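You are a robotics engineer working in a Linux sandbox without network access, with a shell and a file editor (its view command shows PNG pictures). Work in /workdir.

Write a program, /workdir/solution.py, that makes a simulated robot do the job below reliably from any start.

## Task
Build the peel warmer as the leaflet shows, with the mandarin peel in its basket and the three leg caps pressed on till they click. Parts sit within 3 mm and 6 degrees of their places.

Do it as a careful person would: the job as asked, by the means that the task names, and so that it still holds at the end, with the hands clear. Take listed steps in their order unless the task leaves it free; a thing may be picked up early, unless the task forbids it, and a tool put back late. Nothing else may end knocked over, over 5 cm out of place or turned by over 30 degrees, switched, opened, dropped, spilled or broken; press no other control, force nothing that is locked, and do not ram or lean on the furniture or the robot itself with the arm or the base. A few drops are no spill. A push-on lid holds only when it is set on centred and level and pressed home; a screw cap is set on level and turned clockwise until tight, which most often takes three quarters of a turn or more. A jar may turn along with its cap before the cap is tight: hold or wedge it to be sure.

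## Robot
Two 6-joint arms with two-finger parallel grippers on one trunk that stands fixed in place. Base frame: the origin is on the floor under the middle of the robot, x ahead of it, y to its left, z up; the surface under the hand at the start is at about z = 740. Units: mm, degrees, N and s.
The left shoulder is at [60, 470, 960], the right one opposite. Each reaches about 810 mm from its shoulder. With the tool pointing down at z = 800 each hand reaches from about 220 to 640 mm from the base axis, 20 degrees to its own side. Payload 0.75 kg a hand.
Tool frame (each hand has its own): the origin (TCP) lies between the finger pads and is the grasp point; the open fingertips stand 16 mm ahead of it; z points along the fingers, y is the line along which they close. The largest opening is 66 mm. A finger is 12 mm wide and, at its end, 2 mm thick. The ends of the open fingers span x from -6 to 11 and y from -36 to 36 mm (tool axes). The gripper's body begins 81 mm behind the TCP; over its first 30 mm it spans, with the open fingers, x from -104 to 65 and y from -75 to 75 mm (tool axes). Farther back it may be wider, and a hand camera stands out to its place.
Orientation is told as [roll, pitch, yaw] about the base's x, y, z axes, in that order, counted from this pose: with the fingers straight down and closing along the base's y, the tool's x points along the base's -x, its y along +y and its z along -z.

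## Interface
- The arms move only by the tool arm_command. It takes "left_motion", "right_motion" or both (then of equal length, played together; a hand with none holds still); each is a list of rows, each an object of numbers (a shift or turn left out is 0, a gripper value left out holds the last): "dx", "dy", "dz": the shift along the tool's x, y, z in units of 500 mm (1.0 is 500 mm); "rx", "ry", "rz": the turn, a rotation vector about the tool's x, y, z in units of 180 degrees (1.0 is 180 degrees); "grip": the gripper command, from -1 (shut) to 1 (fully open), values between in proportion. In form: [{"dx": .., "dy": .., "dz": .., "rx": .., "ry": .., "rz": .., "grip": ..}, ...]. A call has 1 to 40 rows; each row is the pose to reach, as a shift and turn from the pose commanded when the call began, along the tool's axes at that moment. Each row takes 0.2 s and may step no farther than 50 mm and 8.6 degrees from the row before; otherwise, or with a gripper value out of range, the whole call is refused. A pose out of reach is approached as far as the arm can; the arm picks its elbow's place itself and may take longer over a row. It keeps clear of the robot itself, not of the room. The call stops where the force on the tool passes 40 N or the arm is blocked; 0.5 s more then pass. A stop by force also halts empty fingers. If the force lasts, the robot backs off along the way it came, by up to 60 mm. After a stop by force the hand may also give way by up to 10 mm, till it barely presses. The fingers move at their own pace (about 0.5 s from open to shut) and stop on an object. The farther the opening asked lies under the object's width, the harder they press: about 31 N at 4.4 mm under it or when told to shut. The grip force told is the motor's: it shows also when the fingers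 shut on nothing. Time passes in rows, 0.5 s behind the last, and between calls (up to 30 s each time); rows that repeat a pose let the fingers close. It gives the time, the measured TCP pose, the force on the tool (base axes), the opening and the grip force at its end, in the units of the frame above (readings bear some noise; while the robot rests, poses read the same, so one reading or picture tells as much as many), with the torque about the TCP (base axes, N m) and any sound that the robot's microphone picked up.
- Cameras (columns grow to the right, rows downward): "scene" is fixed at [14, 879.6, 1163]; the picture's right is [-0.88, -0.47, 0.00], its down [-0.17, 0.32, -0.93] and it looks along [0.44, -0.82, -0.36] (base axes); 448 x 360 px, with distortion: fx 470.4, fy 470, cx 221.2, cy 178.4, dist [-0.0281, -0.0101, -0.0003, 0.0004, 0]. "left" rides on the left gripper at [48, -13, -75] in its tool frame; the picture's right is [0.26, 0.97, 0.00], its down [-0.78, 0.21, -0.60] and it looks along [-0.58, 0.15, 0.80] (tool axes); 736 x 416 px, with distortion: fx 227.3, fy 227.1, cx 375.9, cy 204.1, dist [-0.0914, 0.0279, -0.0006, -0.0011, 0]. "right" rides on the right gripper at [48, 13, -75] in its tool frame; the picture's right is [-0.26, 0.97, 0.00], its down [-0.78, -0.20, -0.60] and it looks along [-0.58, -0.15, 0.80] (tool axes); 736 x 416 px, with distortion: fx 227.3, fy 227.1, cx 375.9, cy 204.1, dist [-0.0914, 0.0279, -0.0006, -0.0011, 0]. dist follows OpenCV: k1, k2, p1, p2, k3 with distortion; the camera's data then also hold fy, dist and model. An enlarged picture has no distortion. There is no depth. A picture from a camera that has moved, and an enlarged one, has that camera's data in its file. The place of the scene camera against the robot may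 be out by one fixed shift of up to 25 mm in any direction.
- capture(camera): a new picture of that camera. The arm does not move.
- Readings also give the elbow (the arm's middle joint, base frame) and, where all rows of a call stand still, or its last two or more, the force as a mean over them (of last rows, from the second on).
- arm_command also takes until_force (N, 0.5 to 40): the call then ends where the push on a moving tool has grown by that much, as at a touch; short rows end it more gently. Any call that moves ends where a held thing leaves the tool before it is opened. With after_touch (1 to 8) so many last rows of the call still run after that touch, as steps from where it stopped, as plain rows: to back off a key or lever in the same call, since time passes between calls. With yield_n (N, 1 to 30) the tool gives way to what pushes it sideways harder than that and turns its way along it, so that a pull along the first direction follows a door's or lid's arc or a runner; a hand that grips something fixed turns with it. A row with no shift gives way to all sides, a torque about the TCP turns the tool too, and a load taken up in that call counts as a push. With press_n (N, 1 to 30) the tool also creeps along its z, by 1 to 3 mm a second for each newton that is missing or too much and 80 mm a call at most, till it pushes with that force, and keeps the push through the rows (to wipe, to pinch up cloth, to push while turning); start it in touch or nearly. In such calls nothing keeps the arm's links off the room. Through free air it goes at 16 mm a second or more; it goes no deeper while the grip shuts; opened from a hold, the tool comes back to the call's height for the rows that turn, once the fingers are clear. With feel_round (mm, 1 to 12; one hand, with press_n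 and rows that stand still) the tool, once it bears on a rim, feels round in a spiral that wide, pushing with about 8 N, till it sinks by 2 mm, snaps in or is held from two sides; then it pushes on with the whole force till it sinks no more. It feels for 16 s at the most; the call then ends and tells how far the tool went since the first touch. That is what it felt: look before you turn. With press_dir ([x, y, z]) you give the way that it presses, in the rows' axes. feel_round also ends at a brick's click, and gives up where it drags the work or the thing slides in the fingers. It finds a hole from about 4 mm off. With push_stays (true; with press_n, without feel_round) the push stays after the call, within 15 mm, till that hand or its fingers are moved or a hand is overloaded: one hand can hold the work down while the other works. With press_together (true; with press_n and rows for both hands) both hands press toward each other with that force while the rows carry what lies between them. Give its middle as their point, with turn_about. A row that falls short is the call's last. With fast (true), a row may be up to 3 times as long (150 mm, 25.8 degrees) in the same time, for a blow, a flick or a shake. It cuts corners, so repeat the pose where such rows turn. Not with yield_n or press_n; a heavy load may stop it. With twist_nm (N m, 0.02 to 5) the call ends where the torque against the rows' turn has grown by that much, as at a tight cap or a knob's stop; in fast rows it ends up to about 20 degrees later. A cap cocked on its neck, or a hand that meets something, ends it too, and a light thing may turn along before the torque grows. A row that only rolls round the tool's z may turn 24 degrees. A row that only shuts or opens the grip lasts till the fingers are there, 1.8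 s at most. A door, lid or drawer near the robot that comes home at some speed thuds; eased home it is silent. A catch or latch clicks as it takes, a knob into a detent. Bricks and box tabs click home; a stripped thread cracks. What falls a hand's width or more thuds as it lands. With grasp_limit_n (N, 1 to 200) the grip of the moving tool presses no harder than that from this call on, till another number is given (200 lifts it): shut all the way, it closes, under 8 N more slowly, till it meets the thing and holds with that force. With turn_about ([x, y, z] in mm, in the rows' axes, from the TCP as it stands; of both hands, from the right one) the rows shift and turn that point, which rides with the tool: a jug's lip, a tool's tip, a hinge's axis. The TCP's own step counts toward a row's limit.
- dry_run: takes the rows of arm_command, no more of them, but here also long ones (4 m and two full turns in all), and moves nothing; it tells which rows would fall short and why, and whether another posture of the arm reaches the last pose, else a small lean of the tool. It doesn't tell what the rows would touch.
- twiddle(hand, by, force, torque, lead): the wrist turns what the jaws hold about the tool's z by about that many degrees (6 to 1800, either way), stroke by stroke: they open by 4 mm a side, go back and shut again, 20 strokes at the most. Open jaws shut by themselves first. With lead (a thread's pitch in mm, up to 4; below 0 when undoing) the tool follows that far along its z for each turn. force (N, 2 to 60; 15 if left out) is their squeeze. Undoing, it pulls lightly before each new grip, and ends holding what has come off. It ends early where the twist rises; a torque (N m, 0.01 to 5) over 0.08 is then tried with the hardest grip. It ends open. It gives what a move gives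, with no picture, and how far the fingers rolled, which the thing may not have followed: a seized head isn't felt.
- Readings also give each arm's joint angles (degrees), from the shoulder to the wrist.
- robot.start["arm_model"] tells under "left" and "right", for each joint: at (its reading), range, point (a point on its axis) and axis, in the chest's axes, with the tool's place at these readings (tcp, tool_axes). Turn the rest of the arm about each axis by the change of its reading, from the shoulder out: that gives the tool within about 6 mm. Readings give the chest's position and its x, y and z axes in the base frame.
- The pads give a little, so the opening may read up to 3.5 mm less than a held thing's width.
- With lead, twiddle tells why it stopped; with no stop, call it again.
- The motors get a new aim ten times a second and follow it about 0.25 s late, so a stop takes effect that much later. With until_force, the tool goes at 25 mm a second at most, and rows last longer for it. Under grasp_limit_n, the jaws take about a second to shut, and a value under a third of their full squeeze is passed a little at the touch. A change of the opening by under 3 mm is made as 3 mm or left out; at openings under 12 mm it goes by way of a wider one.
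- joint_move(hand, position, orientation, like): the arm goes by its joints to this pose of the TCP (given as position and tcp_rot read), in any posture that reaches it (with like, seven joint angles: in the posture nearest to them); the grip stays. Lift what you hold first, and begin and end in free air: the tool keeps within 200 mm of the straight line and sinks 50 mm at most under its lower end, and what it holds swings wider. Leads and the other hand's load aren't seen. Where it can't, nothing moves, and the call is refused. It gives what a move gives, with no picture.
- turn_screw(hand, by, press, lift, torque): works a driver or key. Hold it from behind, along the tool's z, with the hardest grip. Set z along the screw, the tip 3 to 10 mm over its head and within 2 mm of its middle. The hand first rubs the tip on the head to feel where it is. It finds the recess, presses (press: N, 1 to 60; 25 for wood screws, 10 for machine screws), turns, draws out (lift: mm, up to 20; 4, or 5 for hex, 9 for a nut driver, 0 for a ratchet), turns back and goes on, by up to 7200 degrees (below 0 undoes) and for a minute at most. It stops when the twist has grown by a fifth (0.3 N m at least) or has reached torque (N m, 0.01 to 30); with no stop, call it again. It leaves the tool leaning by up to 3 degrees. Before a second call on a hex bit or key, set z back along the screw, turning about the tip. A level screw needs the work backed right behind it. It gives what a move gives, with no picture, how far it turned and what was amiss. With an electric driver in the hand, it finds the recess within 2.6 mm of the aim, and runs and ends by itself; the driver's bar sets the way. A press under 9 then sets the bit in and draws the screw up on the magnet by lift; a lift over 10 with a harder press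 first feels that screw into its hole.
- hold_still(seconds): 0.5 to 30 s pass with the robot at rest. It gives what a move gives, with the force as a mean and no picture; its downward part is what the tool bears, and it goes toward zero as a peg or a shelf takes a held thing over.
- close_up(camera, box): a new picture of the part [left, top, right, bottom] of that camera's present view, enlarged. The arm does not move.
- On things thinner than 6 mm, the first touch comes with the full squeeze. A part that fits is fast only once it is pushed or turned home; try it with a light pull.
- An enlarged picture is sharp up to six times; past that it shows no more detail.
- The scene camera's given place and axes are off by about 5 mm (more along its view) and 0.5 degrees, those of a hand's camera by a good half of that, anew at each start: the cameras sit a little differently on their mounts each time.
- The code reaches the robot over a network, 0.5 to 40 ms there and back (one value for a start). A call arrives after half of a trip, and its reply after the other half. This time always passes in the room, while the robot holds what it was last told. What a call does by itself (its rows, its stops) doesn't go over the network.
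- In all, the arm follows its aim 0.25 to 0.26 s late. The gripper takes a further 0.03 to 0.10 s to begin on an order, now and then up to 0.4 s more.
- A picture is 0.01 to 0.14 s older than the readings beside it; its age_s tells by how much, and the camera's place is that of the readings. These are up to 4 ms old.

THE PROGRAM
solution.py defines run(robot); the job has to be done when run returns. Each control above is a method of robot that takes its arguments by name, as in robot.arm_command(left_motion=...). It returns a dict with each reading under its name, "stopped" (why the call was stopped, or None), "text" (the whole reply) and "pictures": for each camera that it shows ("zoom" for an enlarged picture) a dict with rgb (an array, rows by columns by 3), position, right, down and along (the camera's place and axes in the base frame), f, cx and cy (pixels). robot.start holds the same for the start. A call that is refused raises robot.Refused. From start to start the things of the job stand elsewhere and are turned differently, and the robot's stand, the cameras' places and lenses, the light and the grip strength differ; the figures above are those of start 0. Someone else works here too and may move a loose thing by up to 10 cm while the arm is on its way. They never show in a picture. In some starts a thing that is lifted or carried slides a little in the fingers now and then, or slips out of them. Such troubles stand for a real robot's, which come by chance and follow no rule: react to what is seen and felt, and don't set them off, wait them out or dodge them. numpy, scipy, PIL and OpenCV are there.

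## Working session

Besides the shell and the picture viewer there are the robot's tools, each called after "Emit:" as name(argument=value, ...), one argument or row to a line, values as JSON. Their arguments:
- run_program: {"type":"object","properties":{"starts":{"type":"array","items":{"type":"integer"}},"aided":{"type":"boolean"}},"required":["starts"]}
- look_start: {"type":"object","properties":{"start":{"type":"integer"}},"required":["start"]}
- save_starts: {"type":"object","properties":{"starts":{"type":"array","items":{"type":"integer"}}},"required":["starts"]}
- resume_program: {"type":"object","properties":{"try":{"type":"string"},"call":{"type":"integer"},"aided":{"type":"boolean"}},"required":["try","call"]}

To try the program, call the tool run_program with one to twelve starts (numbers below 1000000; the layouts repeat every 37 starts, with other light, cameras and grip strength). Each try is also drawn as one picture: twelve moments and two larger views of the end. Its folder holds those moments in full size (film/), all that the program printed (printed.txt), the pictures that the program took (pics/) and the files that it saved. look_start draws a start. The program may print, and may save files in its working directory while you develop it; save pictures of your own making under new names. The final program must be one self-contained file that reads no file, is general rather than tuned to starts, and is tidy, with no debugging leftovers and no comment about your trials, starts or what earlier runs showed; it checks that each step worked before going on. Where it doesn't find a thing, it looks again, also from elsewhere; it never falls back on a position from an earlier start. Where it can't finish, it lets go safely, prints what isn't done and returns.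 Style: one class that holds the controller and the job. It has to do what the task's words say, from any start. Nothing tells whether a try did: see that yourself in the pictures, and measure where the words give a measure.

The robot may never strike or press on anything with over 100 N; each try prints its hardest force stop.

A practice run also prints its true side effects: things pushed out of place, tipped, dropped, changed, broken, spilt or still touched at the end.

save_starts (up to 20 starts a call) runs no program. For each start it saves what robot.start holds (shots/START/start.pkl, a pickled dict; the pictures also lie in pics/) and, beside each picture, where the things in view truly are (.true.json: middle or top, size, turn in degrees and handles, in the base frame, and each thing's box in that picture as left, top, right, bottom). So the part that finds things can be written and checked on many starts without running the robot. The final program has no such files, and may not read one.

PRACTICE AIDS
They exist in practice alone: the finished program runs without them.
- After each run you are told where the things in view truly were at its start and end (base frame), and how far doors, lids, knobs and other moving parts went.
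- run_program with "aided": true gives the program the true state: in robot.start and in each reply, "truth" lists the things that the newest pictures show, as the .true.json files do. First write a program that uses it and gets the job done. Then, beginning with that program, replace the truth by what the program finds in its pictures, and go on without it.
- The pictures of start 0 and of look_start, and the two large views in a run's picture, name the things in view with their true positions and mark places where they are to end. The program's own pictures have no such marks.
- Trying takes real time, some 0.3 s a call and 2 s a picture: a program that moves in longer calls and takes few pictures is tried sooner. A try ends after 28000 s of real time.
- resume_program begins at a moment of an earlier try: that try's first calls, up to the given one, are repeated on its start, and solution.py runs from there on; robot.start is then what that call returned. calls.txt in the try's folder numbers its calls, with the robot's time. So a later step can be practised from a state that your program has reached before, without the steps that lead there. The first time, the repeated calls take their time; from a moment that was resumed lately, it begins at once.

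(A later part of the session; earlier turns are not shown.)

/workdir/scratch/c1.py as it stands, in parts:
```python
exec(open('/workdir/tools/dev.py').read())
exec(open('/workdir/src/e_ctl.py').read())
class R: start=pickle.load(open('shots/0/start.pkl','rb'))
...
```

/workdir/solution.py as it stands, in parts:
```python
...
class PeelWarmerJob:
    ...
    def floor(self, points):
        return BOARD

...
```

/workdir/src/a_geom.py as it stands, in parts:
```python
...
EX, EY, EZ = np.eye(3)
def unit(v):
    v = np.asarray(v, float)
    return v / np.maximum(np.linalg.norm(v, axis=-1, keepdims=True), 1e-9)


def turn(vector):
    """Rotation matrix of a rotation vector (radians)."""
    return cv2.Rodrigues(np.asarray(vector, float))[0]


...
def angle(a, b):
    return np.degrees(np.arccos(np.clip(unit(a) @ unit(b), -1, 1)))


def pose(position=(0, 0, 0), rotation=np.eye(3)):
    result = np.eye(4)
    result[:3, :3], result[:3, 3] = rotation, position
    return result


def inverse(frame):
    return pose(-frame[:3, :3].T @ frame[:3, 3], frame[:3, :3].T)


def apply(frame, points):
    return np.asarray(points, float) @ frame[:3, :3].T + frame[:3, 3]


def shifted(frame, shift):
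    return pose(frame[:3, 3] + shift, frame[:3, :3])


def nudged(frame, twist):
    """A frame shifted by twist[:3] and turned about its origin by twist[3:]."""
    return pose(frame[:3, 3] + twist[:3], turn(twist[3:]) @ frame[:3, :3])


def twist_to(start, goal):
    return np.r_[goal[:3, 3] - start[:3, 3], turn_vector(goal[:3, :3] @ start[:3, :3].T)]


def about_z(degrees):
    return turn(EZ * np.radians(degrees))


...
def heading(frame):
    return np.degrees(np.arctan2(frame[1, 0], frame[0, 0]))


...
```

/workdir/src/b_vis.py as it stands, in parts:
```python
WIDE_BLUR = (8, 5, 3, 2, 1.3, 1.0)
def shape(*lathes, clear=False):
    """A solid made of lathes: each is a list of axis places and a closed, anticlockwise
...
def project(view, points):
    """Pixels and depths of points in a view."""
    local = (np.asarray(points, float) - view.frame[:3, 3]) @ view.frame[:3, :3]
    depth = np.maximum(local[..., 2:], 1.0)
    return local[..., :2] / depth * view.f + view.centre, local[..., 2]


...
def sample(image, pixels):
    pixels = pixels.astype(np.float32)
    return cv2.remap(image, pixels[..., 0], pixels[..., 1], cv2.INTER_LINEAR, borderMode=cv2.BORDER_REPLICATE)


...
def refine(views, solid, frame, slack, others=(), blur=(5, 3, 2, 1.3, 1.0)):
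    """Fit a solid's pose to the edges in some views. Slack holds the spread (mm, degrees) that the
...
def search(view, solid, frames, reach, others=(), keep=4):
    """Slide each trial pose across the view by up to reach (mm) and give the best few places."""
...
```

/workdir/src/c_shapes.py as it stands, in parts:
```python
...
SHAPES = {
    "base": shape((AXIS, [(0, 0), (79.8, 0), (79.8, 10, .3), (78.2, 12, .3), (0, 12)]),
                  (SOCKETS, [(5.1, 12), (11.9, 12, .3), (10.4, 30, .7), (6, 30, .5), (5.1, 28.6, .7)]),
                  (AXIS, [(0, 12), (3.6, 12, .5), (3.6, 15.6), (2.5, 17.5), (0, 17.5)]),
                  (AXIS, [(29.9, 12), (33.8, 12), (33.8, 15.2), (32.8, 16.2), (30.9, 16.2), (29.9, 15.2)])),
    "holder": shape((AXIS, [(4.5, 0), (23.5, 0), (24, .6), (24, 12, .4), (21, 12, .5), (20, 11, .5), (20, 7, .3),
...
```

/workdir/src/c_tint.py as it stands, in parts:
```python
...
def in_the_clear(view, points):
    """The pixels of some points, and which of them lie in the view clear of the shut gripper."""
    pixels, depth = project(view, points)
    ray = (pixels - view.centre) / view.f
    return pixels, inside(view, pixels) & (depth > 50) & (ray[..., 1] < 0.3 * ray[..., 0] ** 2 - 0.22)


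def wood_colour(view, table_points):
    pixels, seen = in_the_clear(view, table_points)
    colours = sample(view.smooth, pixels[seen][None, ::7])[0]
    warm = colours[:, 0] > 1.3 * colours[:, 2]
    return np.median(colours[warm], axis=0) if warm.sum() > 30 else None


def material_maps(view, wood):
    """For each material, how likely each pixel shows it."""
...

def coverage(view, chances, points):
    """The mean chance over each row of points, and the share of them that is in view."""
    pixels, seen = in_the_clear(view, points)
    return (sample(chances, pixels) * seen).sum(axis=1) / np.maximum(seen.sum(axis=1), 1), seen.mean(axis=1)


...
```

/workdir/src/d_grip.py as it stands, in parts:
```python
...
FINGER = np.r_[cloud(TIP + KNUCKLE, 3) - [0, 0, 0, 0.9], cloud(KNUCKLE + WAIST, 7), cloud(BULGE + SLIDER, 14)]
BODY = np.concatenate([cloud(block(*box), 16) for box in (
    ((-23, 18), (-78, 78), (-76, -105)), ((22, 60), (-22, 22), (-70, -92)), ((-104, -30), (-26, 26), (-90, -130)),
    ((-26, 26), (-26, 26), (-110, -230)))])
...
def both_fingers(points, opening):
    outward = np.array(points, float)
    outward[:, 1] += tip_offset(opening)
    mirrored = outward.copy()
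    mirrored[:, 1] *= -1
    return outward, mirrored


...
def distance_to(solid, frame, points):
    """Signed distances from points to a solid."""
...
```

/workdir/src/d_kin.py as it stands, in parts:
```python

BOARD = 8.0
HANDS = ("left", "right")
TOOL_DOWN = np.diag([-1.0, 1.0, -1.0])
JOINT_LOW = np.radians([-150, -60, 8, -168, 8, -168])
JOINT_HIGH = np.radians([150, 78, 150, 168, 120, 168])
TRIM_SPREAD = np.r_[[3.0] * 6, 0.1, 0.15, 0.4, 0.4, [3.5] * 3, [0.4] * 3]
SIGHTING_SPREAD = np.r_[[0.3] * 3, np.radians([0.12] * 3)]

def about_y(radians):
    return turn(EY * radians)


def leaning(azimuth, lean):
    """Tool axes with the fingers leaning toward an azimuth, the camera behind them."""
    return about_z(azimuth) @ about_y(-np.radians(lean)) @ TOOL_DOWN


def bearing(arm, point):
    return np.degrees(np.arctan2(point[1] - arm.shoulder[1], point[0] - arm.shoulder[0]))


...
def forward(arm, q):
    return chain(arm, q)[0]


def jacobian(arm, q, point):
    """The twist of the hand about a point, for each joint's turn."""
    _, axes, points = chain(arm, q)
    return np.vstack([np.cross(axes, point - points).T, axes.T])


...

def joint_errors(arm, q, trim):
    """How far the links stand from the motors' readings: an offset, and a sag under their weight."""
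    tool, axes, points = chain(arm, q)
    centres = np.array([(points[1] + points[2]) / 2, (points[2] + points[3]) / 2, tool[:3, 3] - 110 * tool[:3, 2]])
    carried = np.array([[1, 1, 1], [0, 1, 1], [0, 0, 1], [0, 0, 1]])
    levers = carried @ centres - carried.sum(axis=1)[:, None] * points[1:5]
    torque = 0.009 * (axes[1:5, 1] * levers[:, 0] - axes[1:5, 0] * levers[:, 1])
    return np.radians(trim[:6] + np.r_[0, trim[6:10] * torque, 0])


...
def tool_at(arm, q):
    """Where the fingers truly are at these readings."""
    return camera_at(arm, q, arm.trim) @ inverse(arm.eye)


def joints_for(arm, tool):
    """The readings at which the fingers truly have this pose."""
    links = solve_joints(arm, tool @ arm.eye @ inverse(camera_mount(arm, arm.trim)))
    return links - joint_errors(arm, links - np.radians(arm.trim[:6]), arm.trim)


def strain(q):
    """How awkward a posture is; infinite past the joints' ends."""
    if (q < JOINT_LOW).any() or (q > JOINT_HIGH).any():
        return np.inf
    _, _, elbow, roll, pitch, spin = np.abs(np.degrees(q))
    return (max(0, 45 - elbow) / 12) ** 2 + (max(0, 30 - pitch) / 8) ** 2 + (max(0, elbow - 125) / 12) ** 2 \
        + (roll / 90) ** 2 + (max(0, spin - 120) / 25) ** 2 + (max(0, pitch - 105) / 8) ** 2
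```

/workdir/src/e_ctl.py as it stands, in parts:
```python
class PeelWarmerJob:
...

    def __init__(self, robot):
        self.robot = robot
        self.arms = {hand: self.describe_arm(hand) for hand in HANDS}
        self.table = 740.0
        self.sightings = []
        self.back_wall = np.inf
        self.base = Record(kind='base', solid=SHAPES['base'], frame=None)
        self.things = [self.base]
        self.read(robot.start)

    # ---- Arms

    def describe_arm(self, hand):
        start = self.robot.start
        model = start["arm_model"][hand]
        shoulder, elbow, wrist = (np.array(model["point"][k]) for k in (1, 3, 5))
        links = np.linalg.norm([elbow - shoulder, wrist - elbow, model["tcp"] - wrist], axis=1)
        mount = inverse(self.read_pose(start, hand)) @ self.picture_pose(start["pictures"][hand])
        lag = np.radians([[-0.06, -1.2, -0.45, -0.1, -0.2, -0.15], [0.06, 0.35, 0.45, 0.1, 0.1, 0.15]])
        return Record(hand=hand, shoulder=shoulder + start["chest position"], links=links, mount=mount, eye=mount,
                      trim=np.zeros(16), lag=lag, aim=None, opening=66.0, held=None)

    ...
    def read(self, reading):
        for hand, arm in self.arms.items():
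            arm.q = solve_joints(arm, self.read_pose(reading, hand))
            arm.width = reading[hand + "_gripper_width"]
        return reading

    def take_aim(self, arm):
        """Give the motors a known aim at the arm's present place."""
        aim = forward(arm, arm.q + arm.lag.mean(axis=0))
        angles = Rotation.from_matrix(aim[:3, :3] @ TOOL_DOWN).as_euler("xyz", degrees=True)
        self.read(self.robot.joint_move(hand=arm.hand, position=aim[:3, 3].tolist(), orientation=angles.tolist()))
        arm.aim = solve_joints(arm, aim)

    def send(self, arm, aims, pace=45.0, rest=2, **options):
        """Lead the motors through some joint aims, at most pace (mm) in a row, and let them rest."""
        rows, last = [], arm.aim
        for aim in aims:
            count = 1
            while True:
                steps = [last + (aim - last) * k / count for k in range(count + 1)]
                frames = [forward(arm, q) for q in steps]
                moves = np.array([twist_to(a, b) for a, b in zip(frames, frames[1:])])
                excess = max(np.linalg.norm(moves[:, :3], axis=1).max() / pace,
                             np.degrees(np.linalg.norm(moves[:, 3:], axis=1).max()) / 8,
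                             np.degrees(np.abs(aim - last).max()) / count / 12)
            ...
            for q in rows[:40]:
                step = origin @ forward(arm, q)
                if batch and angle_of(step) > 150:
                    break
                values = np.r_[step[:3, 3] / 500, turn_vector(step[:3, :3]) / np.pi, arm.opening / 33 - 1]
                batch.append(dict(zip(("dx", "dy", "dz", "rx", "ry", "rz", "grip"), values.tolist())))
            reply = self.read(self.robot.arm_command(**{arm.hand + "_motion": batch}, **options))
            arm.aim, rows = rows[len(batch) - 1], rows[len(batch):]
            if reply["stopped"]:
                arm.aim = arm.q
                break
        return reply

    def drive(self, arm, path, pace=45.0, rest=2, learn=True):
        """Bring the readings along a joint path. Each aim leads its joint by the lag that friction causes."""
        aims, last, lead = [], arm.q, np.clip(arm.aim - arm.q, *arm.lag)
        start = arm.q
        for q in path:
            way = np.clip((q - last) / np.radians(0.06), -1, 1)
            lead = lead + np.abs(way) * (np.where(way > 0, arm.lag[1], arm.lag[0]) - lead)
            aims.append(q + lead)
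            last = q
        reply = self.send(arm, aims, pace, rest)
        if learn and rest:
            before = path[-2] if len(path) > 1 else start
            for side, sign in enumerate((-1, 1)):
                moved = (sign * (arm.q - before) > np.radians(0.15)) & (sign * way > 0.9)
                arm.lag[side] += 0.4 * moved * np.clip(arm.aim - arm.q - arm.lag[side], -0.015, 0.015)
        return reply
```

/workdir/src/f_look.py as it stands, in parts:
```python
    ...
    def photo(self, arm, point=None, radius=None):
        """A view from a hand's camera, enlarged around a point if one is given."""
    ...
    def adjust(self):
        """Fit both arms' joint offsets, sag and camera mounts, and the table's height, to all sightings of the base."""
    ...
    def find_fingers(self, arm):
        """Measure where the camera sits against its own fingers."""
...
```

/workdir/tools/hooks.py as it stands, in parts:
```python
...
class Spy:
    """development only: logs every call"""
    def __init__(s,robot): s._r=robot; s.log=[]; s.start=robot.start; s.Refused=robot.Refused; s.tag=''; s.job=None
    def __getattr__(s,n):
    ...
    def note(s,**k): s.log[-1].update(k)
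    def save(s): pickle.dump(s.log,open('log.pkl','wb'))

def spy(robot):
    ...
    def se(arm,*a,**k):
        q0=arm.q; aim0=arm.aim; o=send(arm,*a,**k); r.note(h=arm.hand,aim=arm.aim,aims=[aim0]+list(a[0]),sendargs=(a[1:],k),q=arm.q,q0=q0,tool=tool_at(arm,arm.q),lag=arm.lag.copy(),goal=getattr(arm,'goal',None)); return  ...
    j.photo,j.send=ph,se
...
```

View /workdir/scratch/a.png

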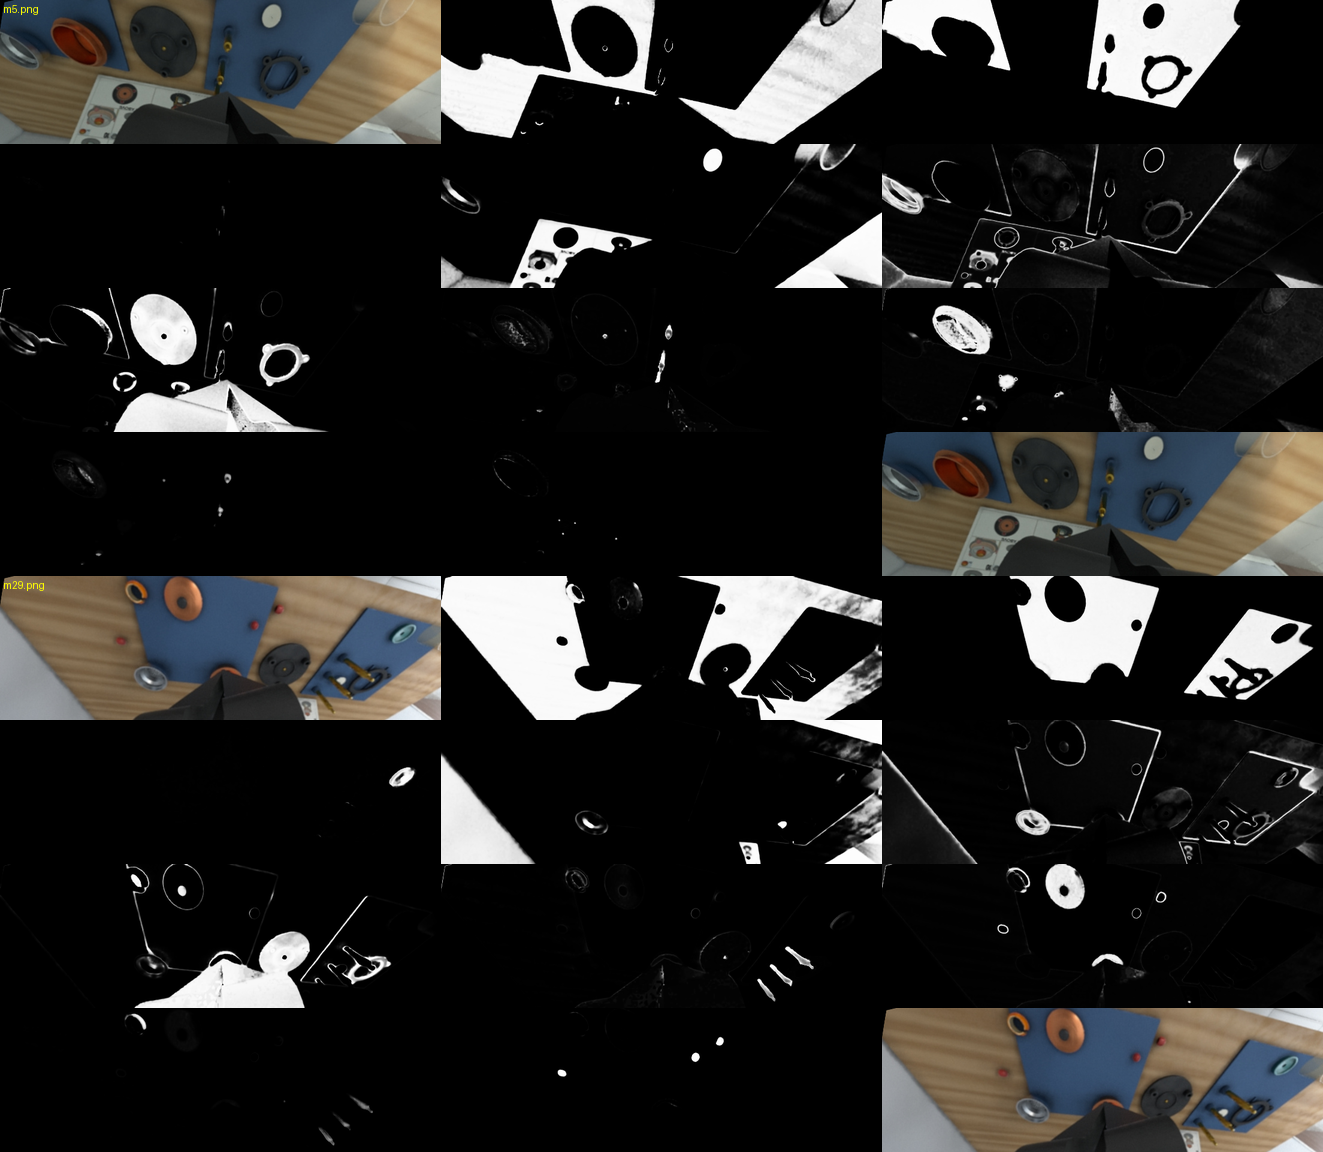

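```bash
cd /workdir; python - <<'E'
s=open('src/c_shapes.py').read()
s+='''

def part(name, materials, hold, width, squeeze, mate, seat, entry):
    return Record(name=name, materials=materials, hold=hold, width=width, squeeze=squeeze, mate=mate, seat=seat,
                  entry=entry)


# In the leaflet's order. Where the fingers hold a part (radius, height), its width there and the squeeze it bears;
# the part that it goes onto, the height of its seat, and how far above the seat it first meets anything.
PARTS = {
    "base": part("base", ["black"], (0, 25), 22, 200, None, 0, 0),
    "holder": part("tealight holder", ["teal"], (0, 10), 48, 20, "base", 12, 6),
    "tealight": part("tealight", ["white"], (0, 13.5), 38, 8, "holder", 19, 5),
    "chimney": part("glass chimney", ["grey", "white"], (0, 42), 58, 15, "base", 12, 24),
    "leg": part("leg", ["brass"], (0, 82), 15, 200, "base", 13, 17),
    "ring": part("pot ring", ["black"], (48.5, 7.5), 11.3, 200, "base", 112, 20),
    "cap": part("leg cap", ["red"], (0, 8.5), 18, 200, "leg", 120, 12),
    "pot": part("copper pot", ["copper"], (40.5, 49), 2.8, 200, "ring", 82, 38),
    "basket": part("steeping basket", ["grey", "white"], (41.6, 47), 2.7, 200, "pot", 101.2, 36),
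    "peel": part("mandarin peel", ["orange", "copper"], (0, 13), 34, 4, "basket", 103.2, 47),
    "lid": part("copper lid", ["copper"], (0, 27), 20, 200, "basket", 140, 10),
}
'''
open('src/c_shapes.py','w').write(s)

s=open('src/c_tint.py').read()
s=s[:s.index('def coverage')]+'''def table_mask(floor):
    """The table's part of a picture: the hull round its largest stretches of wood and board."""
    count, labels, stats, _ = cv2.connectedComponentsWithStats(cv2.dilate((floor > 0.6).astype(np.uint8), np.ones((7, 7))))
    mask = np.zeros(floor.shape, np.float32)
    if count > 1:
        cv2.fillConvexPoly(mask, cv2.convexHull(cv2.findNonZero(np.uint8(labels == 1 + stats[1:, 4].argmax()))), 1)
    return mask


def silhouette(view, thing):
    """The pixels that a thing covers."""
    mask = np.zeros(view.rgb.shape[:2], np.uint8)
    pixels, depth = project(view, apply(thing.frame, thing.solid.hull))
    if depth.min() > 20:
        cv2.fillConvexPoly(mask, cv2.convexHull(np.round(pixels).astype(np.int32)), 1)
    return cv2.dilate(mask, np.ones((5, 5))) > 0


def coverage(view, chances, points):
    """The mean chance over each row of points, and the share of them that is in view."""
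    pixels, seen = in_the_clear(view, points)
    return (sample(chances, pixels) * seen).sum(axis=1) / np.maximum(seen.sum(axis=1), 1), seen.mean(axis=1)


def likeness(view, chances, free, solid, rotation, places):
    """How much a solid, with free table round it, seems to have its middle at each place."""
    body = (solid.skin - EZ * solid.height / 2) @ rotation.T
    share, seen = coverage(view, chances, places[:, None] + body)
    phi = np.arange(16) * np.pi / 8
    around = (np.hypot(body[:, 0], body[:, 1]).max() + 12) * np.c_[np.cos(phi), np.sin(phi), 0 * phi]
    around[:, 2] = body[:, 2].min()
    return share * coverage(view, free, places[:, None] + around)[0] ** 2 * (seen > 0.85)


def attitudes(kind):
    """The ways in which a part may rest: upright, aslant on an edge, on its side or upside down."""
    spins = [about_z(a) for a in (range(0, 120, 12) if kind in ("base", "ring") else [0])]

    def tipped(degrees, count):
        return [turn(about_z(a) @ EY * np.radians(degrees)) @ spin for a in np.arange(count) * 360 / count for spin in spins]

    if len(spins) > 1:
        return [spins] if kind == "base" else [spins, tipped(10, 4)]
    return [spins, tipped(12, 6) + tipped(25, 8), tipped(90, 18) + tipped(180, 1)]


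def middle_of(thing):
    return apply(thing.frame, EZ * thing.solid.height / 2)


def tilt_of(frame):
    return angle(frame[:3, 2], EZ)


def recognise(view, kind, middle, reach, others=(), depths=(1,)):
    """The best fit of a part, at rest in any way, with its middle seen near a point."""
    solid, eye, fits = SHAPES[kind], view.frame[:3, 3], []
    for rotations in attitudes(kind):
        trials = [pose(eye + (middle - eye) * depth - rotation[:, 2] * solid.height / 2, rotation)
                  for rotation in rotations for depth in depths]
        for trial in search(view, solid, trials, reach, others, keep=3):
            fits.append(refine([view], solid, trial, (6, 8), others, WIDE_BLUR))
    return max(fits, key=lambda fit: fit.found * fit.count ** 0.3 * (1 - tilt_of(fit.frame) / 2000), default=None)
'''
open('src/c_tint.py','w').write(s)

s=open('src/d_kin.py').read()
s=s.replace('''def joint_errors(arm, q, trim):
    """How far the links stand from the motors' readings: an offset, and a sag under their weight."""
    tool, axes''','''def weight_torques(arm, q):
    """About how hard (N m) the links' weight turns each joint."""
    tool, axes''')
s=s.replace('''    torque = 0.009 * (axes[1:5, 1] * levers[:, 0] - axes[1:5, 0] * levers[:, 1])
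    return np.radians(trim[:6] + np.r_[0, trim[6:10] * torque, 0])
''','''    return np.r_[0, 0.009 * (axes[1:5, 1] * levers[:, 0] - axes[1:5, 0] * levers[:, 1]), 0]


def joint_errors(arm, q, trim):
    """How far the links stand from the motors' readings: an offset, and a sag under their weight."""
    return np.radians(trim[:6] + np.r_[0, trim[6:10], 0] * weight_torques(arm, q))


def lag(arm, q):
    """How far friction and weight keep the aims from the joints, going backward and going forward."""
    load = weight_torques(arm, q)[1]
    return np.radians([[-0.07, -0.19 - 0.21 * load, -0.95, -0.16, -0.2, -0.17],
                       [0.07, 0.05 - 0.05 * load, -0.05, 0.16, 0.2, 0.17]])
''')
s=s.replace('''SIGHTING_SPREAD =''','''STIFFNESS = 1000 * np.degrees([3.0, 4.5, 4.0, 2.0, 2.0, 2.0])
REVERSAL_ERROR = np.array([0.4, 1.6, 1.3, 0.25, 0.25, 0.0])
SIGHTING_SPREAD =''')
s+='''

def fine_step(arm, tool, point, slack=1.0):
    """The joints' step toward a tool pose, judged at a point of the tool. A joint that would have to turn back
    through its play stays still if the others can make up for it. Slack is how little the height matters."""
    now = tool_at(arm, arm.q)
    weights = np.array([1, 1, 1 / slack, 35, 35, 35])
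    error = weights * np.r_[apply(tool, point) - apply(now, point), twist_to(now, tool)[3:]]
    rows = weights[:, None] * jacobian(arm, arm.q, apply(now, point))
    best = (np.inf, None)
    for free in product((True, False), repeat=5):
        free, step = np.array(free + (True,)), np.zeros(6)
        step[free] = np.linalg.lstsq(rows[:, free], error, rcond=1e-3)[0]
        cost = ((rows @ step - error) ** 2).sum() + (REVERSAL_ERROR[step * arm.way < 0] ** 2).sum()
        best = min(best, (cost, step), key=lambda option: option[0])
    return best[1]


def grasp(kind, lean, side, azimuth):
    """The tool's pose in a part's frame: across the part, or on its wall at one side."""
    radius, height = PARTS[kind].hold
    return pose(rotation=about_z(azimuth)) @ pose([0, side * radius, height], leaning(0, lean)) @ pose(-PAD * EZ)


def backed(tool, distance):
    return tool @ pose(-distance * EZ)
'''
s=s.replace("BOARD = 8.0\n","BOARD = 8.0\nPAD = 11.0\nCELL = 2.0\nGRID = np.stack(np.meshgrid(np.arange(200, 800, CELL), np.arange(-800, 800, CELL), [0], indexing=\"ij\"), -1)[:, :, 0]\n")
open('src/d_kin.py','w').write(s)

s=open('src/e_ctl.py').read()
a=s.index('    def __init__'); b=s.index('    # ---- Arms')
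s=s[:a]+'''    def __init__(self, robot):
        self.robot = robot
        self.arms = {hand: self.describe_arm(hand) for hand in HANDS}
        self.table = 740.0
        self.ground = np.full(GRID.shape[:2], np.nan)
        self.leaflet = None
        self.sightings = []
        self.parts = [Record(kind=kind, solid=SHAPES[kind], frame=None, grip=None, home=None, last=None, fallen=False,
                             share=0.0, **vars(PARTS[kind]))
                      for kind in PARTS for _ in range(3 if kind in ("leg", "cap") else 1)]
        self.base = self.parts[0]
        self.stands = []
        self.read(robot.start)

    @property
    def things(self):
        """All that is known to be on the table."""
        return [thing for thing in self.parts + self.stands if thing.frame is not None]

'''+s[b:]
s=s.replace('''        lag = np.radians([[-0.06, -1.2, -0.45, -0.1, -0.2, -0.15], [0.06, 0.35, 0.45, 0.1, 0.1, 0.15]])
''','')
s=s.replace("trim=np.zeros(16), lag=lag, aim=None, opening=66.0, held=None)","trim=np.zeros(16), aim=None, way=np.zeros(6), opening=66.0, held=None, wood=None, parked=False)")
s=s.replace("arm.q + arm.lag.mean(axis=0))","arm.q + lag(arm, arm.q).mean(axis=0))")
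s=s.replace('''            arm.width = reading[hand + "_gripper_width"]
''','''            arm.width = reading[hand + "_gripper_width"]
            arm.force = np.array(reading[hand + "_ft_force"])
''')
s=s.replace('''            if reply["stopped"]:
                arm.aim = arm.q
                break
''','''            if reply["stopped"]:
                arm.aim = arm.q
                raise RuntimeError(reply["stopped"])
''')
s=s.replace("        rows, last = [], arm.aim\n","        rows, last, arm.parked = [], arm.aim, False\n")
s=s[:s.index('    def drive')]+'''    def drive(self, arm, path, pace=45.0, rest=2):
        """Bring the readings along a joint path. Each aim leads its joint by the lag that friction causes."""
        aims, last, lead = [], arm.q, np.clip(arm.aim - arm.q, *lag(arm, arm.q))
        for q in path:
            way = np.clip((q - last) / np.radians(0.1), -1, 1)
            backward, onward = lag(arm, q)
            lead = lead + np.abs(way) * (np.where(way > 0, onward, backward) - lead)
            aims.append(q + lead)
            arm.way, last = np.where(np.abs(way) > 0.5, np.sign(way), arm.way), q
        return self.send(arm, aims, pace, rest)

    def steer(self, arm, tool, point=PAD * EZ, slack=1.0, push=0.0):
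        """One small, exact step toward a tool pose, with a further push (N) straight down if asked."""
        step = fine_step(arm, tool, point, slack)
        step += push * -jacobian(arm, arm.q, apply(tool, point))[2] / STIFFNESS
        play = 0.7 * np.ptp(lag(arm, arm.q), axis=0) * np.sign(step) * (step * arm.way < 0)
        arm.way = np.where(step != 0, np.sign(step), arm.way)
        reply = self.send(arm, [arm.aim + step + play], pace=6, rest=1)
        return apply(tool_at(arm, arm.q), point) - apply(tool, point), reply

    def settle(self, arm, tool, point=PAD * EZ, within=(0.4, 1.5)):
        """Steer a point of the tool to its place, within some millimetres sideways and in height."""
        for _ in range(6):
            miss = apply(tool_at(arm, arm.q), point) - apply(tool, point)
            if np.hypot(*miss[:2]) < within[0] and abs(miss[2]) < within[1]:
                break
            self.steer(arm, tool, point, within[1] / within[0])

    def relax(self, arm):
        """Stop pushing."""
        self.send(arm, [arm.q + np.clip(arm.aim - arm.q, *lag(arm, arm.q))], rest=1)

    def set_fingers(self, arm, opening, squeeze=200):
        arm.opening = float(min(opening, 66))
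        self.send(arm, [], rest=3 if opening else 8 if squeeze < 30 else 5, grasp_limit_n=squeeze)
'''
open('src/e_ctl.py','w').write(s)
E
cat > src/f_plan.py <<'E'

    # ---- Paths

    def ground_at(self, points):
        """The ground's height over the table; where it has not been seen, a board is assumed."""
        cells = np.round((points[:, :2] - GRID[0, 0, :2]) / CELL).astype(int)
        cells = np.clip(cells, 0, np.array(self.ground.shape) - 1)
        return np.nan_to_num(self.ground[cells[:, 0], cells[:, 1]], nan=BOARD)

    def gaps(self, tool, opening, held=None, skip=()):
        """The distances, up to 30 mm, from the hand and what it holds to the ground and to each thing."""
        points = np.concatenate([*both_fingers(FINGER, opening), BODY])
        if held is not None:
            points = np.r_[points, np.c_[apply(held.grip, held.solid.hull), np.zeros(len(held.solid.hull))]]
        points, margins = apply(tool, points[:, :3]), points[:, 3]
        height = points[:, 2] - self.table
        gaps = [30.0, (height - self.ground_at(points) - margins).min()]
        if self.leaflet is not None:
            foot, right, left = self.leaflet
            beside = np.maximum(right - points[:, 1], points[:, 1] - left)
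            gaps.append((np.maximum(foot + 0.55 * height - points[:, 0], beside) - margins).min())
        for thing in self.things:
            if thing is held or any(thing is other for other in skip):
                continue
            local, solid = apply(inverse(thing.frame), points), thing.solid
            rough = np.max([np.hypot(local[:, 0], local[:, 1]) - solid.radius, local[:, 2] - solid.height, -local[:, 2]], 0)
            near = rough - margins < 30
            if near.any():
                gaps.append((distance_to(solid, thing.frame, points[near]) - margins[near]).min())
        return np.minimum(gaps, 30)

    def clearance(self, arm, tool):
        return self.gaps(tool, max(arm.opening, arm.width), arm.held).min()

    def effort(self, arm, tool, opening, rise=0.0):
        """How awkward and how crowded it is to bring the open fingers to a pose and away again."""
        postures = [joints_for(arm, way) for way in (tool, backed(tool, 60), shifted(tool, rise * EZ))]
        cost = max(strain(q) for q in postures)
        if cost > 10 or np.abs(postures[0] - postures[1]).max() > 0.9:
            return np.inf
        gaps = self.gaps(tool, opening, skip=[arm.held])
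        if gaps.min() < 0.3 or min(self.gaps(backed(tool, d), opening, skip=[arm.held]).min() for d in (12, 30, 55)) < 1:
            return np.inf
        return cost + (8 / (gaps + 1) - 0.25).sum()

    def raised(self, arm, q, height):
        """The posture with the tool at least this high, drawn in toward the shoulder as far as that needs."""
        tool = tool_at(arm, q)
        if tool[2, 3] >= height:
            return q
        tool[2, 3] = height
        inward = unit((arm.shoulder - tool[:3, 3] + 200 * tool[:3, 2]) * [1, 1, 0])
        for distance in range(0, 200, 10):
            lifted = joints_for(arm, shifted(tool, distance * inward))
            if lifted[2] > min(q[2], np.radians(25)):
                break
        return np.clip(lifted, JOINT_LOW, JOINT_HIGH)

    def route(self, arm, goal):
        """Joint waypoints to a posture: up, across and down, as low as leaves room."""
        def room(q):
            return self.clearance(arm, tool_at(arm, q))

        def least(a, b):
            count = int(np.abs(b - a).max() / np.radians(3)) + 2
            return min(room(a + (b - a) * k / count) for k in range(1, count))

        wanted, best = min(20, room(arm.q) + 12, room(goal) + 12), (-np.inf, None)
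        for height in (0, *self.table + np.arange(60, 380, 30)):
            up, over = self.raised(arm, arm.q, height), self.raised(arm, goal, height)
            if height and up is arm.q and over is goal:
                continue
            gap = least(up, over)
            path = [q for q in (up, over) if q is not arm.q and q is not goal] + [goal]
            if gap >= wanted:
                return path
            best = max(best, (gap, path), key=lambda option: option[0])
        return best[1]

    def travel(self, arm, tool, rest=3):
        for other in self.arms.values():
            if other is not arm:
                self.park(other)
        self.drive(arm, self.route(arm, joints_for(arm, tool)), 30 if arm.held else 45, rest)

    def slide(self, arm, tool, pace=15.0, rest=1):
        """Move the fingers along a straight line to a pose."""
        start = tool_at(arm, arm.q)
        twist = twist_to(start, tool)
        count = int(np.linalg.norm(twist[:3]) / 20) + 1
        self.drive(arm, [joints_for(arm, nudged(start, twist * k / count)) for k in range(1, count + 1)], pace, rest)

    def park(self, arm):
        if not arm.parked:
            rest = pose([arm.shoulder[0] + 230, arm.shoulder[1], self.table + 300], TOOL_DOWN)
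            self.drive(arm, self.route(arm, joints_for(arm, rest)), rest=0)
            arm.parked = True

    def viewpoints(self, arm, point, distances, turns=range(-90, 91, 15), leans=range(-10, 51, 10), spins=(0,)):
        """Reachable poses from which the hand's camera sees a point clear of the fingers."""
        ray = arm.eye[:3, :3] @ unit([0, -0.5, 1])
        for distance, yaw, lean, spin in product(distances, turns, leans, spins):
            rotation = leaning(bearing(arm, point) + yaw, lean) @ about_z(spin)
            tool = pose(point - rotation @ (distance * ray + arm.eye[:3, 3]), rotation)
            q = joints_for(arm, tool)
            if strain(q) < 8:
                yield Record(tool=tool, q=q, sight=rotation @ ray, distance=distance, strain=strain(q))

    def go_look(self, arm, options, cost):
        """Go to the viewpoint of least cost that leaves the hand enough room."""
        for option in sorted(options, key=cost):
            if self.clearance(arm, option.tool) >= 28:
                return self.travel(arm, option.tool)
        raise RuntimeError("no place to look from")

    def arm_for(self, point):
        return min(self.arms.values(), key=lambda arm: np.linalg.norm(arm.shoulder - point))
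E
python - <<'E'
s=open('/workdir/src/f_look.py').read()
s+='''
    def others(self, thing):
        return [other for other in self.things if other is not thing]

    def close_look(self, arm, thing, margin=12):
        """A view enlarged around a thing. The ragged peel is best fitted in a coarse one."""
        size = np.hypot(thing.solid.radius, thing.solid.height / 2)
        return self.photo(arm, middle_of(thing), size * (3 if thing.kind == "peel" else 1) + margin)

    def track(self, arm, thing, slack=(3, 3), reach=12):
        """Measure the pose of a thing that is about where it is thought to be. Tells whether it was there."""
        view, others = self.close_look(arm, thing), self.others(thing)
        fit = refine([view], thing.solid, thing.frame, slack, others, (14,) + WIDE_BLUR)
        if fit.found < 1.4 * FOUND:
            trials = [thing.frame]
            if thing is arm.held:
                tool = tool_at(arm, arm.q) @ pose(PAD * EZ)
                trials = [tool @ pose(rotation=about_y(a)) @ inverse(tool) @ thing.frame for a in np.arange(-6, 7) * 0.1]
            for trial in search(view, thing.solid, trials, reach, others, keep=3):
                fit = max(fit, refine([view], thing.solid, trial, slack, others, WIDE_BLUR), key=lambda f: f.found)
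        if fit.found < FOUND or fit.count < 20:
            return False
        thing.frame = fit.frame
        return True

    # ---- Finding things

    def overview(self, arm):
        """A wide view with its materials, the table's part of it, and the places on the table that it shows well."""
        view = self.photo(arm)
        places = GRID[::2, ::2].reshape(-1, 3) + self.table * EZ
        wood = wood_colour(view, places)
        arm.wood = arm.wood if wood is None else wood
        if arm.wood is None:
            raise RuntimeError("the table is not in view")
        view.materials = material_maps(view, arm.wood)
        view.floor = view.materials["wood"] + view.materials["board"]
        view.table = table_mask(view.floor)
        pixels, seen = in_the_clear(view, places)
        near = np.linalg.norm(places - view.frame[:3, 3], axis=1) < 1.45 * (view.frame[2, 3] - self.table) + 30
        view.places = places[seen & near][sample(view.table, pixels[seen & near][None])[0] > 0.5]
        return view

    def map_ground(self, view):
        """Note where a view shows bare table, where boards, and where the foot of the leaflet."""
        pixels, seen = in_the_clear(view, GRID + self.table * EZ)
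        seen &= np.linalg.norm(GRID + self.table * EZ - view.frame[:3, 3], axis=2) < 1.5 * (view.frame[2, 3] - self.table)
        board = sample(view.materials["board"], project(view, GRID + (self.table + BOARD) * EZ)[0]) > 0.5
        wood = sample(view.materials["wood"], pixels) > 0.5
        self.ground[seen] = np.where(board, BOARD, np.where(wood, 0, np.nan))[seen]
        white = np.uint8(seen & (sample(view.materials["white"] * view.table, pixels) > 0.5))
        white[GRID[..., 0] < self.base.frame[0, 3] + self.base.solid.radius] = 0
        count, labels, stats, _ = cv2.connectedComponentsWithStats(cv2.morphologyEx(white, cv2.MORPH_OPEN, np.ones((3, 3))))
        for label in 1 + np.flatnonzero((stats[1:, 4] * CELL ** 2 > 4000) & (stats[1:, 2] * CELL > 110)):
            paper = GRID[labels == label]
            foot = paper[paper[:, 0] < paper[:, 0].min() + 30]
            x, right, left = self.leaflet or (np.inf, np.inf, -np.inf)
            if foot[:, 0].min() < x + 30 and abs(np.median(foot[:, 1]) - self.base.frame[1, 3]) < 250:
                self.leaflet = min(x, foot[:, 0].min()), min(right, foot[:, 1].min()), max(left, foot[:, 1].max())

    def candidates(self, view, thing):
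        """The likeliest places for the middle of a missing part, by its colour and size."""
        chances, free = sum(view.materials[name] for name in thing.materials), view.floor.copy()
        for other in self.things:
            covered = silhouette(view, other)
            free[covered] = 1
            if other.kind == "stand" or thing.fallen and other.kind in ("base", "ring"):
                continue
            chances[covered] = 0
        lying = attitudes(thing.kind)[2][:9] if thing.kind == "leg" and thing.fallen else []
        found = []
        for rotation in [np.eye(3)] + lying:
            places = view.places + EZ * (BOARD / 2 + max(abs(rotation[2, 2]) * thing.solid.height / 2, 8))
            places = places[sample(cv2.blur(chances, (15, 15)), project(view, places)[0][None])[0] > 0.02 * (thing.kind != "ring") - 1e-6]
            for _ in range(3 if len(places) else 0):
                if not _:
                    scores = likeness(view, chances, free, thing.solid, rotation, places)
                found.append((scores.max(), places[scores.argmax()]))
                scores[np.linalg.norm(places - found[-1][1], axis=1) < thing.solid.radius + 25] = 0
        found.sort(key=lambda candidate: -candidate[0])
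        return [place for score, place in found[:3] if score > 0.1]

    def identify(self, arm, view, thing, middle):
        """Look closely at a place, and take the part to be there if its outline and its colour fit."""
        size = np.hypot(thing.solid.radius, thing.solid.height / 2)
        close = self.photo(arm, middle, size * (3 if thing.kind == "peel" else 1) + 20)
        fit = recognise(close, thing.kind, middle, 10 + 0.3 * size, self.others(thing))
        if fit is None or fit.found < FOUND:
            return False
        lowest = apply(fit.frame, thing.solid.hull)[:, 2].min() - self.table
        share = self.colour_share(view, thing, fit.frame)[0]
        if not -12 < lowest < (150 if thing.fallen else 30) or share < 0.15:
            return False
        thing.frame, thing.share = fit.frame, share
        if thing.kind == "leg" and tilt_of(fit.frame) < 10 and not thing.fallen:
            self.stands = [stand for stand in self.stands if np.linalg.norm((stand.frame - fit.frame)[:2, 3]) > 30]
            self.stands.append(Record(kind="stand", solid=SHAPES["stand"], frame=pose([*fit.frame[:2, 3], self.table + BOARD])))
        return True

    @staticmethod
    def colour_share(view, thing, frame):
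        chances = sum(view.materials[name] for name in thing.materials)
        return np.ravel(coverage(view, chances, apply(frame, thing.solid.skin)[None]))

    def survey(self, arm, point, distances=(360, 400), turn_by=0):
        """Look over the table round a point: map the ground, notice what has gone, and find what is missing."""
        if arm.opening:
            self.set_fingers(arm, 0)
        wanted = about_z(bearing(arm, point) + turn_by) @ unit([0.35, 0, -1])
        self.go_look(arm, self.viewpoints(arm, point, distances), lambda o: o.strain + angle(o.sight, wanted) / 5)
        view = self.overview(arm)
        self.map_ground(view)
        loose = [thing for thing in self.parts[1:] if thing.home is None]
        for thing in loose:
            if thing.frame is not None and np.linalg.norm(thing.frame[:2, 3] - point[:2]) < 200:
                share, seen = self.colour_share(view, thing, thing.frame)
                if seen == 1 and share < 0.4 * thing.share and not self.identify(arm, view, thing, middle_of(thing)):
                    self.lose(thing)
        tried = set()
        for thing in sorted(loose, key=lambda thing: -thing.solid.radius):
            if thing.frame is None and thing.kind not in tried:
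                if not any(self.identify(arm, view, thing, place) for place in self.candidates(view, thing)):
                    tried.add(thing.kind)
        return view

    def lose(self, thing):
        thing.last, thing.frame = middle_of(thing), None

    def find(self, wanted):
        """Survey the table, first where the parts were last seen, until all of them are found."""
        spots = [(*thing.last[:2], turn_by) for thing in wanted if thing.last is not None for turn_by in (0, 50)]
        for row in SURVEY_SPOTS:
            spots += [(x, side * y, side * turn_by) for side in (1, -1) for x, y, turn_by in row]
        for x, y, turn_by in spots:
            if all(thing.frame is not None for thing in wanted):
                break
            point = np.array([x, y, self.table])
            self.survey(self.arm_for(point), point, turn_by=turn_by)
        return all(thing.frame is not None for thing in wanted)

    def find_base(self, arm):
        """Look for the base before the arm's errors are known. Gives the view and the fit."""
        for x, y in ((490, 0), (400, 0), (580, 0), (490, 150), (490, -150)):
            point = np.array([x, y, self.table])
            self.go_look(arm, self.viewpoints(arm, point, (380,)), lambda o: o.strain + 5 * o.sight[2])
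            self.base.frame = None
            for place in self.candidates(self.overview(arm), self.base):
                view = self.photo(arm, place, 130)
                fit = recognise(view, "base", place, 30, depths=(0.92, 0.96, 1, 1.04, 1.08))
                if fit is not None and fit.found > 0.45:
                    return view, fit
        raise RuntimeError("the base is not to be seen")

    def calibrate(self, arm):
        """Sight the base from all round, to learn where the arm truly is. Tells whether the sightings agree."""
        view, fit = self.find_base(arm)
        self.base.frame, visited = pose([*fit.frame[:2, 3], self.table], about_z(heading(fit.frame))), []
        while True:
            visited.append(view.q)
            if fit is not None and fit.found > 0.45:
                self.sightings.append((arm, view.q, inverse(view.frame) @ fit.frame))
                errors = self.adjust()
            if len(visited) == 7:
                return sum(seen is arm for seen, *_ in self.sightings) >= 5 and np.abs(errors).max() < 4
            middle, lowest = middle_of(self.base), self.table + (210 if len(visited) < 2 else 150)
            options = self.viewpoints(arm, middle, (230, 280, 340), range(-40, 41, 20), range(10, 51, 10), (-50, 0, 50))
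            self.go_look(arm, [o for o in options if o.tool[2, 3] > lowest and o.strain < 2.5], lambda o: o.strain - min(
                np.linalg.norm(np.degrees(o.q - q) * [2, 2, 1, 1, 1, 0.4]) for q in visited) / 10)
            view = self.photo(arm, middle, 110)
            eye = view.frame[:3, 3]
            trials = search(view, self.base.solid, [shifted(self.base.frame, (middle - eye) * k) for k in (-0.03, 0, 0.03)], 30)
            fit = max((refine([view], self.base.solid, trial, (20, 10), blur=WIDE_BLUR) for trial in trials),
                      key=lambda f: f.found, default=None)

    def get_ready(self):
        for arm in self.arms.values():
            self.take_aim(arm)
        for arm in self.arms.values():
            self.park(arm)
        for arm in self.arms.values():
            self.set_fingers(arm, 40)
            for x, y in ((400, 470), (400, 600), (330, 0)):
                point = np.array([x, y * np.sign(arm.shoulder[1]), self.table])
                self.go_look(arm, self.viewpoints(arm, point, (380,)), lambda o: o.strain + 5 * o.sight[2])
                if self.find_fingers(arm):
                    break
            else:
                raise RuntimeError("the fingers are not to be seen")
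            self.set_fingers(arm, 0)
        for _ in range(3):
            self.sightings = []
            if all(self.calibrate(arm) for arm in self.arms.values()):
                return
        raise RuntimeError("the sightings of the base do not agree")
'''
open('/workdir/src/f_look.py','w').write(s)
s=open('/workdir/src/d_kin.py').read()
s=s.replace("HANDS = (","""FOUND = 0.4
SURVEY_SPOTS = ([(350, 300, 0), (530, 280, 0)], [(430, 110, 30), (430, 480, -30)], [(620, 220, 30), (310, 130, -20)],
                [(590, 480, 0), (310, 520, 30)], [(450, 660, 0), (600, 30, -20)])
HANDS = (""",1)
open('/workdir/src/d_kin.py','w').write(s)
E
cat > scratch/x6.py <<'E'
def run(robot):
    r,j=spy(robot)
    try:
        j.get_ready(); n0=len(r.log); print('ready',n0,j.base.frame[:3,3].round(1),len(j.sightings))
        print(j.find(j.parts),len(r.log)-n0,np.round(j.leaflet-j.base.frame[[0,1,1],3]) if j.leaflet else None,time.process_time())
        print([(t.kind,None if t.frame is None else (*middle_of(t).astype(int).tolist(),int(tilt_of(t.frame)))) for t in j.parts[1:]])
        r.note(ground=j.ground)
    finally: r.save()
E
python - <<'E'
s=open('/workdir/tools/hooks.py').read()
s=s.replace("lag=arm.lag.copy(),goal=getattr(arm,'goal',None)","way=arm.way.copy()")
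open('/workdir/tools/hooks.py','w').write(s)
E
tools/mk.sh scratch/x6.py; python -c "import solution"
```

```text
(no output)
```

Emit:
run_program(
  starts=[5,29],
)

```text
start 5: the program ran to its end; ended at 152 s after 119 calls; force stops 0; side effects: none; picture: runs/015_start5/film.png
truly, at the start (base frame, mm): peel warmer base middle [485.0, 65.0, 755.0], turned -90.0 degrees; tealight holder middle [341.0, 165.0, 752.0], turned 89.0 degrees; tealight middle [365.0, 291.0, 756.0], turned 44.0 degrees; glass chimney middle [304.0, 475.0, 773.0], turned -18.0 degrees; brass leg middle [415.0, 215.0, 807.0], turned -90.0 degrees; brass leg middle [480.0, 215.0, 807.0], turned -90.0 degrees; brass leg middle [545.0, 215.0, 807.0], turned -90.0 degrees; pot ring middle [489.0, 375.0, 759.0], turned -90.0 degrees; copper pot middle [510.0, -108.0, 776.0], turned -90.0 degrees; steeping basket middle [562.0, -270.0, 772.0], turned 109.0 degrees; mandarin peel middle [382.0, -348.0, 758.0], turned 12.0 degrees; copper lid middle [358.0, -218.0, 764.0], turned 15.0 degrees; leg cap middle [393.0, -16.0, 749.0], turned -12.0 degrees; leg cap middle [341.0, -102.0, 757.0], turned -23.0 degrees; leg cap middle [410.0, -79.0, 757.0], turned 78.0 degrees; peel warmer parts board middle [435.0, -200.0, 744.0], turned -90.0 degrees
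truly, at the end (base frame, mm): peel warmer base middle [485.0, 65.0, 755.0], turned -90.0 degrees; tealight holder middle [341.0, 165.0, 752.0], turned 89.0 degrees; tealight middle [365.0, 291.0, 756.0], turned 44.0 degrees; glass chimney middle [304.0, 475.0, 773.0], turned -18.0 degrees; brass leg middle [415.0, 215.0, 807.0], turned -90.0 degrees; brass leg middle [480.0, 215.0, 807.0], turned -90.0 degrees; brass leg middle [545.0, 215.0, 807.0], turned -90.0 degrees; pot ring middle [489.0, 375.0, 759.0], turned -90.0 degrees; copper pot middle [510.0, -108.0, 776.0], turned -90.0 degrees; steeping basket middle [562.0, -270.0, 772.0], turned 109.0 degrees; mandarin peel middle [382.0, -348.0, 758.0], turned 12.0 degrees; copper lid middle [358.0, -218.0, 764.0], turned 15.0 degrees; leg cap middle [393.0, -16.0, 749.0], turned -12.0 degrees; leg cap middle [341.0, -102.0, 757.0], turned -23.0 degrees; leg cap middle [410.0, -79.0, 757.0], turned 78.0 degrees; peel warmer parts board middle [435.0, 330.0, 753.0], turned -90.0 degrees
ready 47 [488.4  64.2 740.4] 14
True 72 [116. -78. 210.] 44.027016214
[('holder', (345, 162, 752, 14)), ('tealight', (370, 289, 754, 1)), ('chimney', (265, -134, 763, 87)), ('leg', (551, 211, 803, 0)), ('leg', (495, 198, 808, 25)), ('leg', (485, 211, 801, 0)), ('ring', (484, 374, 759, 1)), ('cap', (412, -84, 754, 0)), ('cap', (344, -98, 753, 1)), ('cap', (397, -18, 751, 1)), ('pot', (510, -99, 782, 0)), ('basket', (566, -269, 766, 2)), ('peel', (380, -348, 760, 6)), ('lid', (360, -216, 762, 0))]

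start 29: the program ran to its end; ended at 123 s after 85 calls; force stops 0; side effects: none; picture: runs/015_start29/film.png
truly, at the start (base frame, mm): peel warmer base middle [528.0, -87.0, 755.0], turned -84.0 degrees; tealight holder middle [375.0, 185.0, 754.0], turned -176.0 degrees; tealight middle [544.0, 127.0, 756.0], turned 15.0 degrees; glass chimney middle [360.0, 279.0, 774.0], turned -68.0 degrees; brass leg middle [465.0, 78.0, 807.0], turned -91.0 degrees; brass leg middle [530.0, 77.0, 807.0], turned -91.0 degrees; brass leg middle [595.0, 75.0, 807.0], turned -91.0 degrees; pot ring middle [542.0, 236.0, 759.0], turned -91.0 degrees; copper pot middle [576.0, -271.0, 776.0], turned -81.0 degrees; steeping basket middle [591.0, -485.0, 772.0], turned -142.0 degrees; mandarin peel middle [397.0, -488.0, 758.0], turned -123.0 degrees; copper lid middle [396.0, -395.0, 764.0], turned 65.0 degrees; leg cap middle [419.0, -226.0, 757.0], turned 170.0 degrees; leg cap middle [378.0, -176.0, 749.0], turned -7.0 degrees; leg cap middle [512.0, -557.0, 749.0], turned -3.0 degrees; peel warmer parts board middle [485.0, -350.0, 744.0], turned -90.0 degrees
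truly, at the end (base frame, mm): peel warmer base middle [528.0, -87.0, 755.0], turned -84.0 degrees; tealight holder middle [375.0, 185.0, 754.0], turned -176.0 degrees; tealight middle [544.0, 127.0, 756.0], turned 15.0 degrees; glass chimney middle [360.0, 279.0, 774.0], turned -68.0 degrees; brass leg middle [465.0, 78.0, 807.0], turned -91.0 degrees; brass leg middle [530.0, 77.0, 807.0], turned -91.0 degrees; brass leg middle [595.0, 75.0, 807.0], turned -91.0 degrees; pot ring middle [542.0, 236.0, 759.0], turned -91.0 degrees; copper pot middle [576.0, -271.0, 776.0], turned -81.0 degrees; steeping basket middle [591.0, -485.0, 772.0], turned -142.0 degrees; mandarin peel middle [397.0, -488.0, 758.0], turned -123.0 degrees; copper lid middle [396.0, -395.0, 764.0], turned 65.0 degrees; leg cap middle [419.0, -226.0, 757.0], turned 170.0 degrees; leg cap middle [378.0, -176.0, 749.0], turned -7.0 degrees; leg cap middle [512.0, -557.0, 749.0], turned -3.0 degrees; peel warmer parts board middle [485.0, -350.0, 744.0], turned -90.0 degrees
ready 47 [521.7 -93.9 741.1] 14
True 38 None 29.093777533
[('holder', (372, 180, 753, 0)), ('tealight', (540, 118, 753, 1)), ('chimney', (359, 274, 773, 0)), ('leg', (582, 78, 807, 21)), ('leg', (459, 73, 813, 1)), ('leg', (526, 65, 814, 10)), ('ring', (530, 230, 761, 0)), ('cap', (413, -228, 755, 0)), ('cap', (498, -563, 749, 90)), ('cap', (370, -179, 752, 23)), ('pot', (567, -277, 776, 2)), ('basket', (587, -502, 761, 5)), ('peel', (382, -491, 760, 5)), ('lid', (385, -399, 763, 0))]
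```

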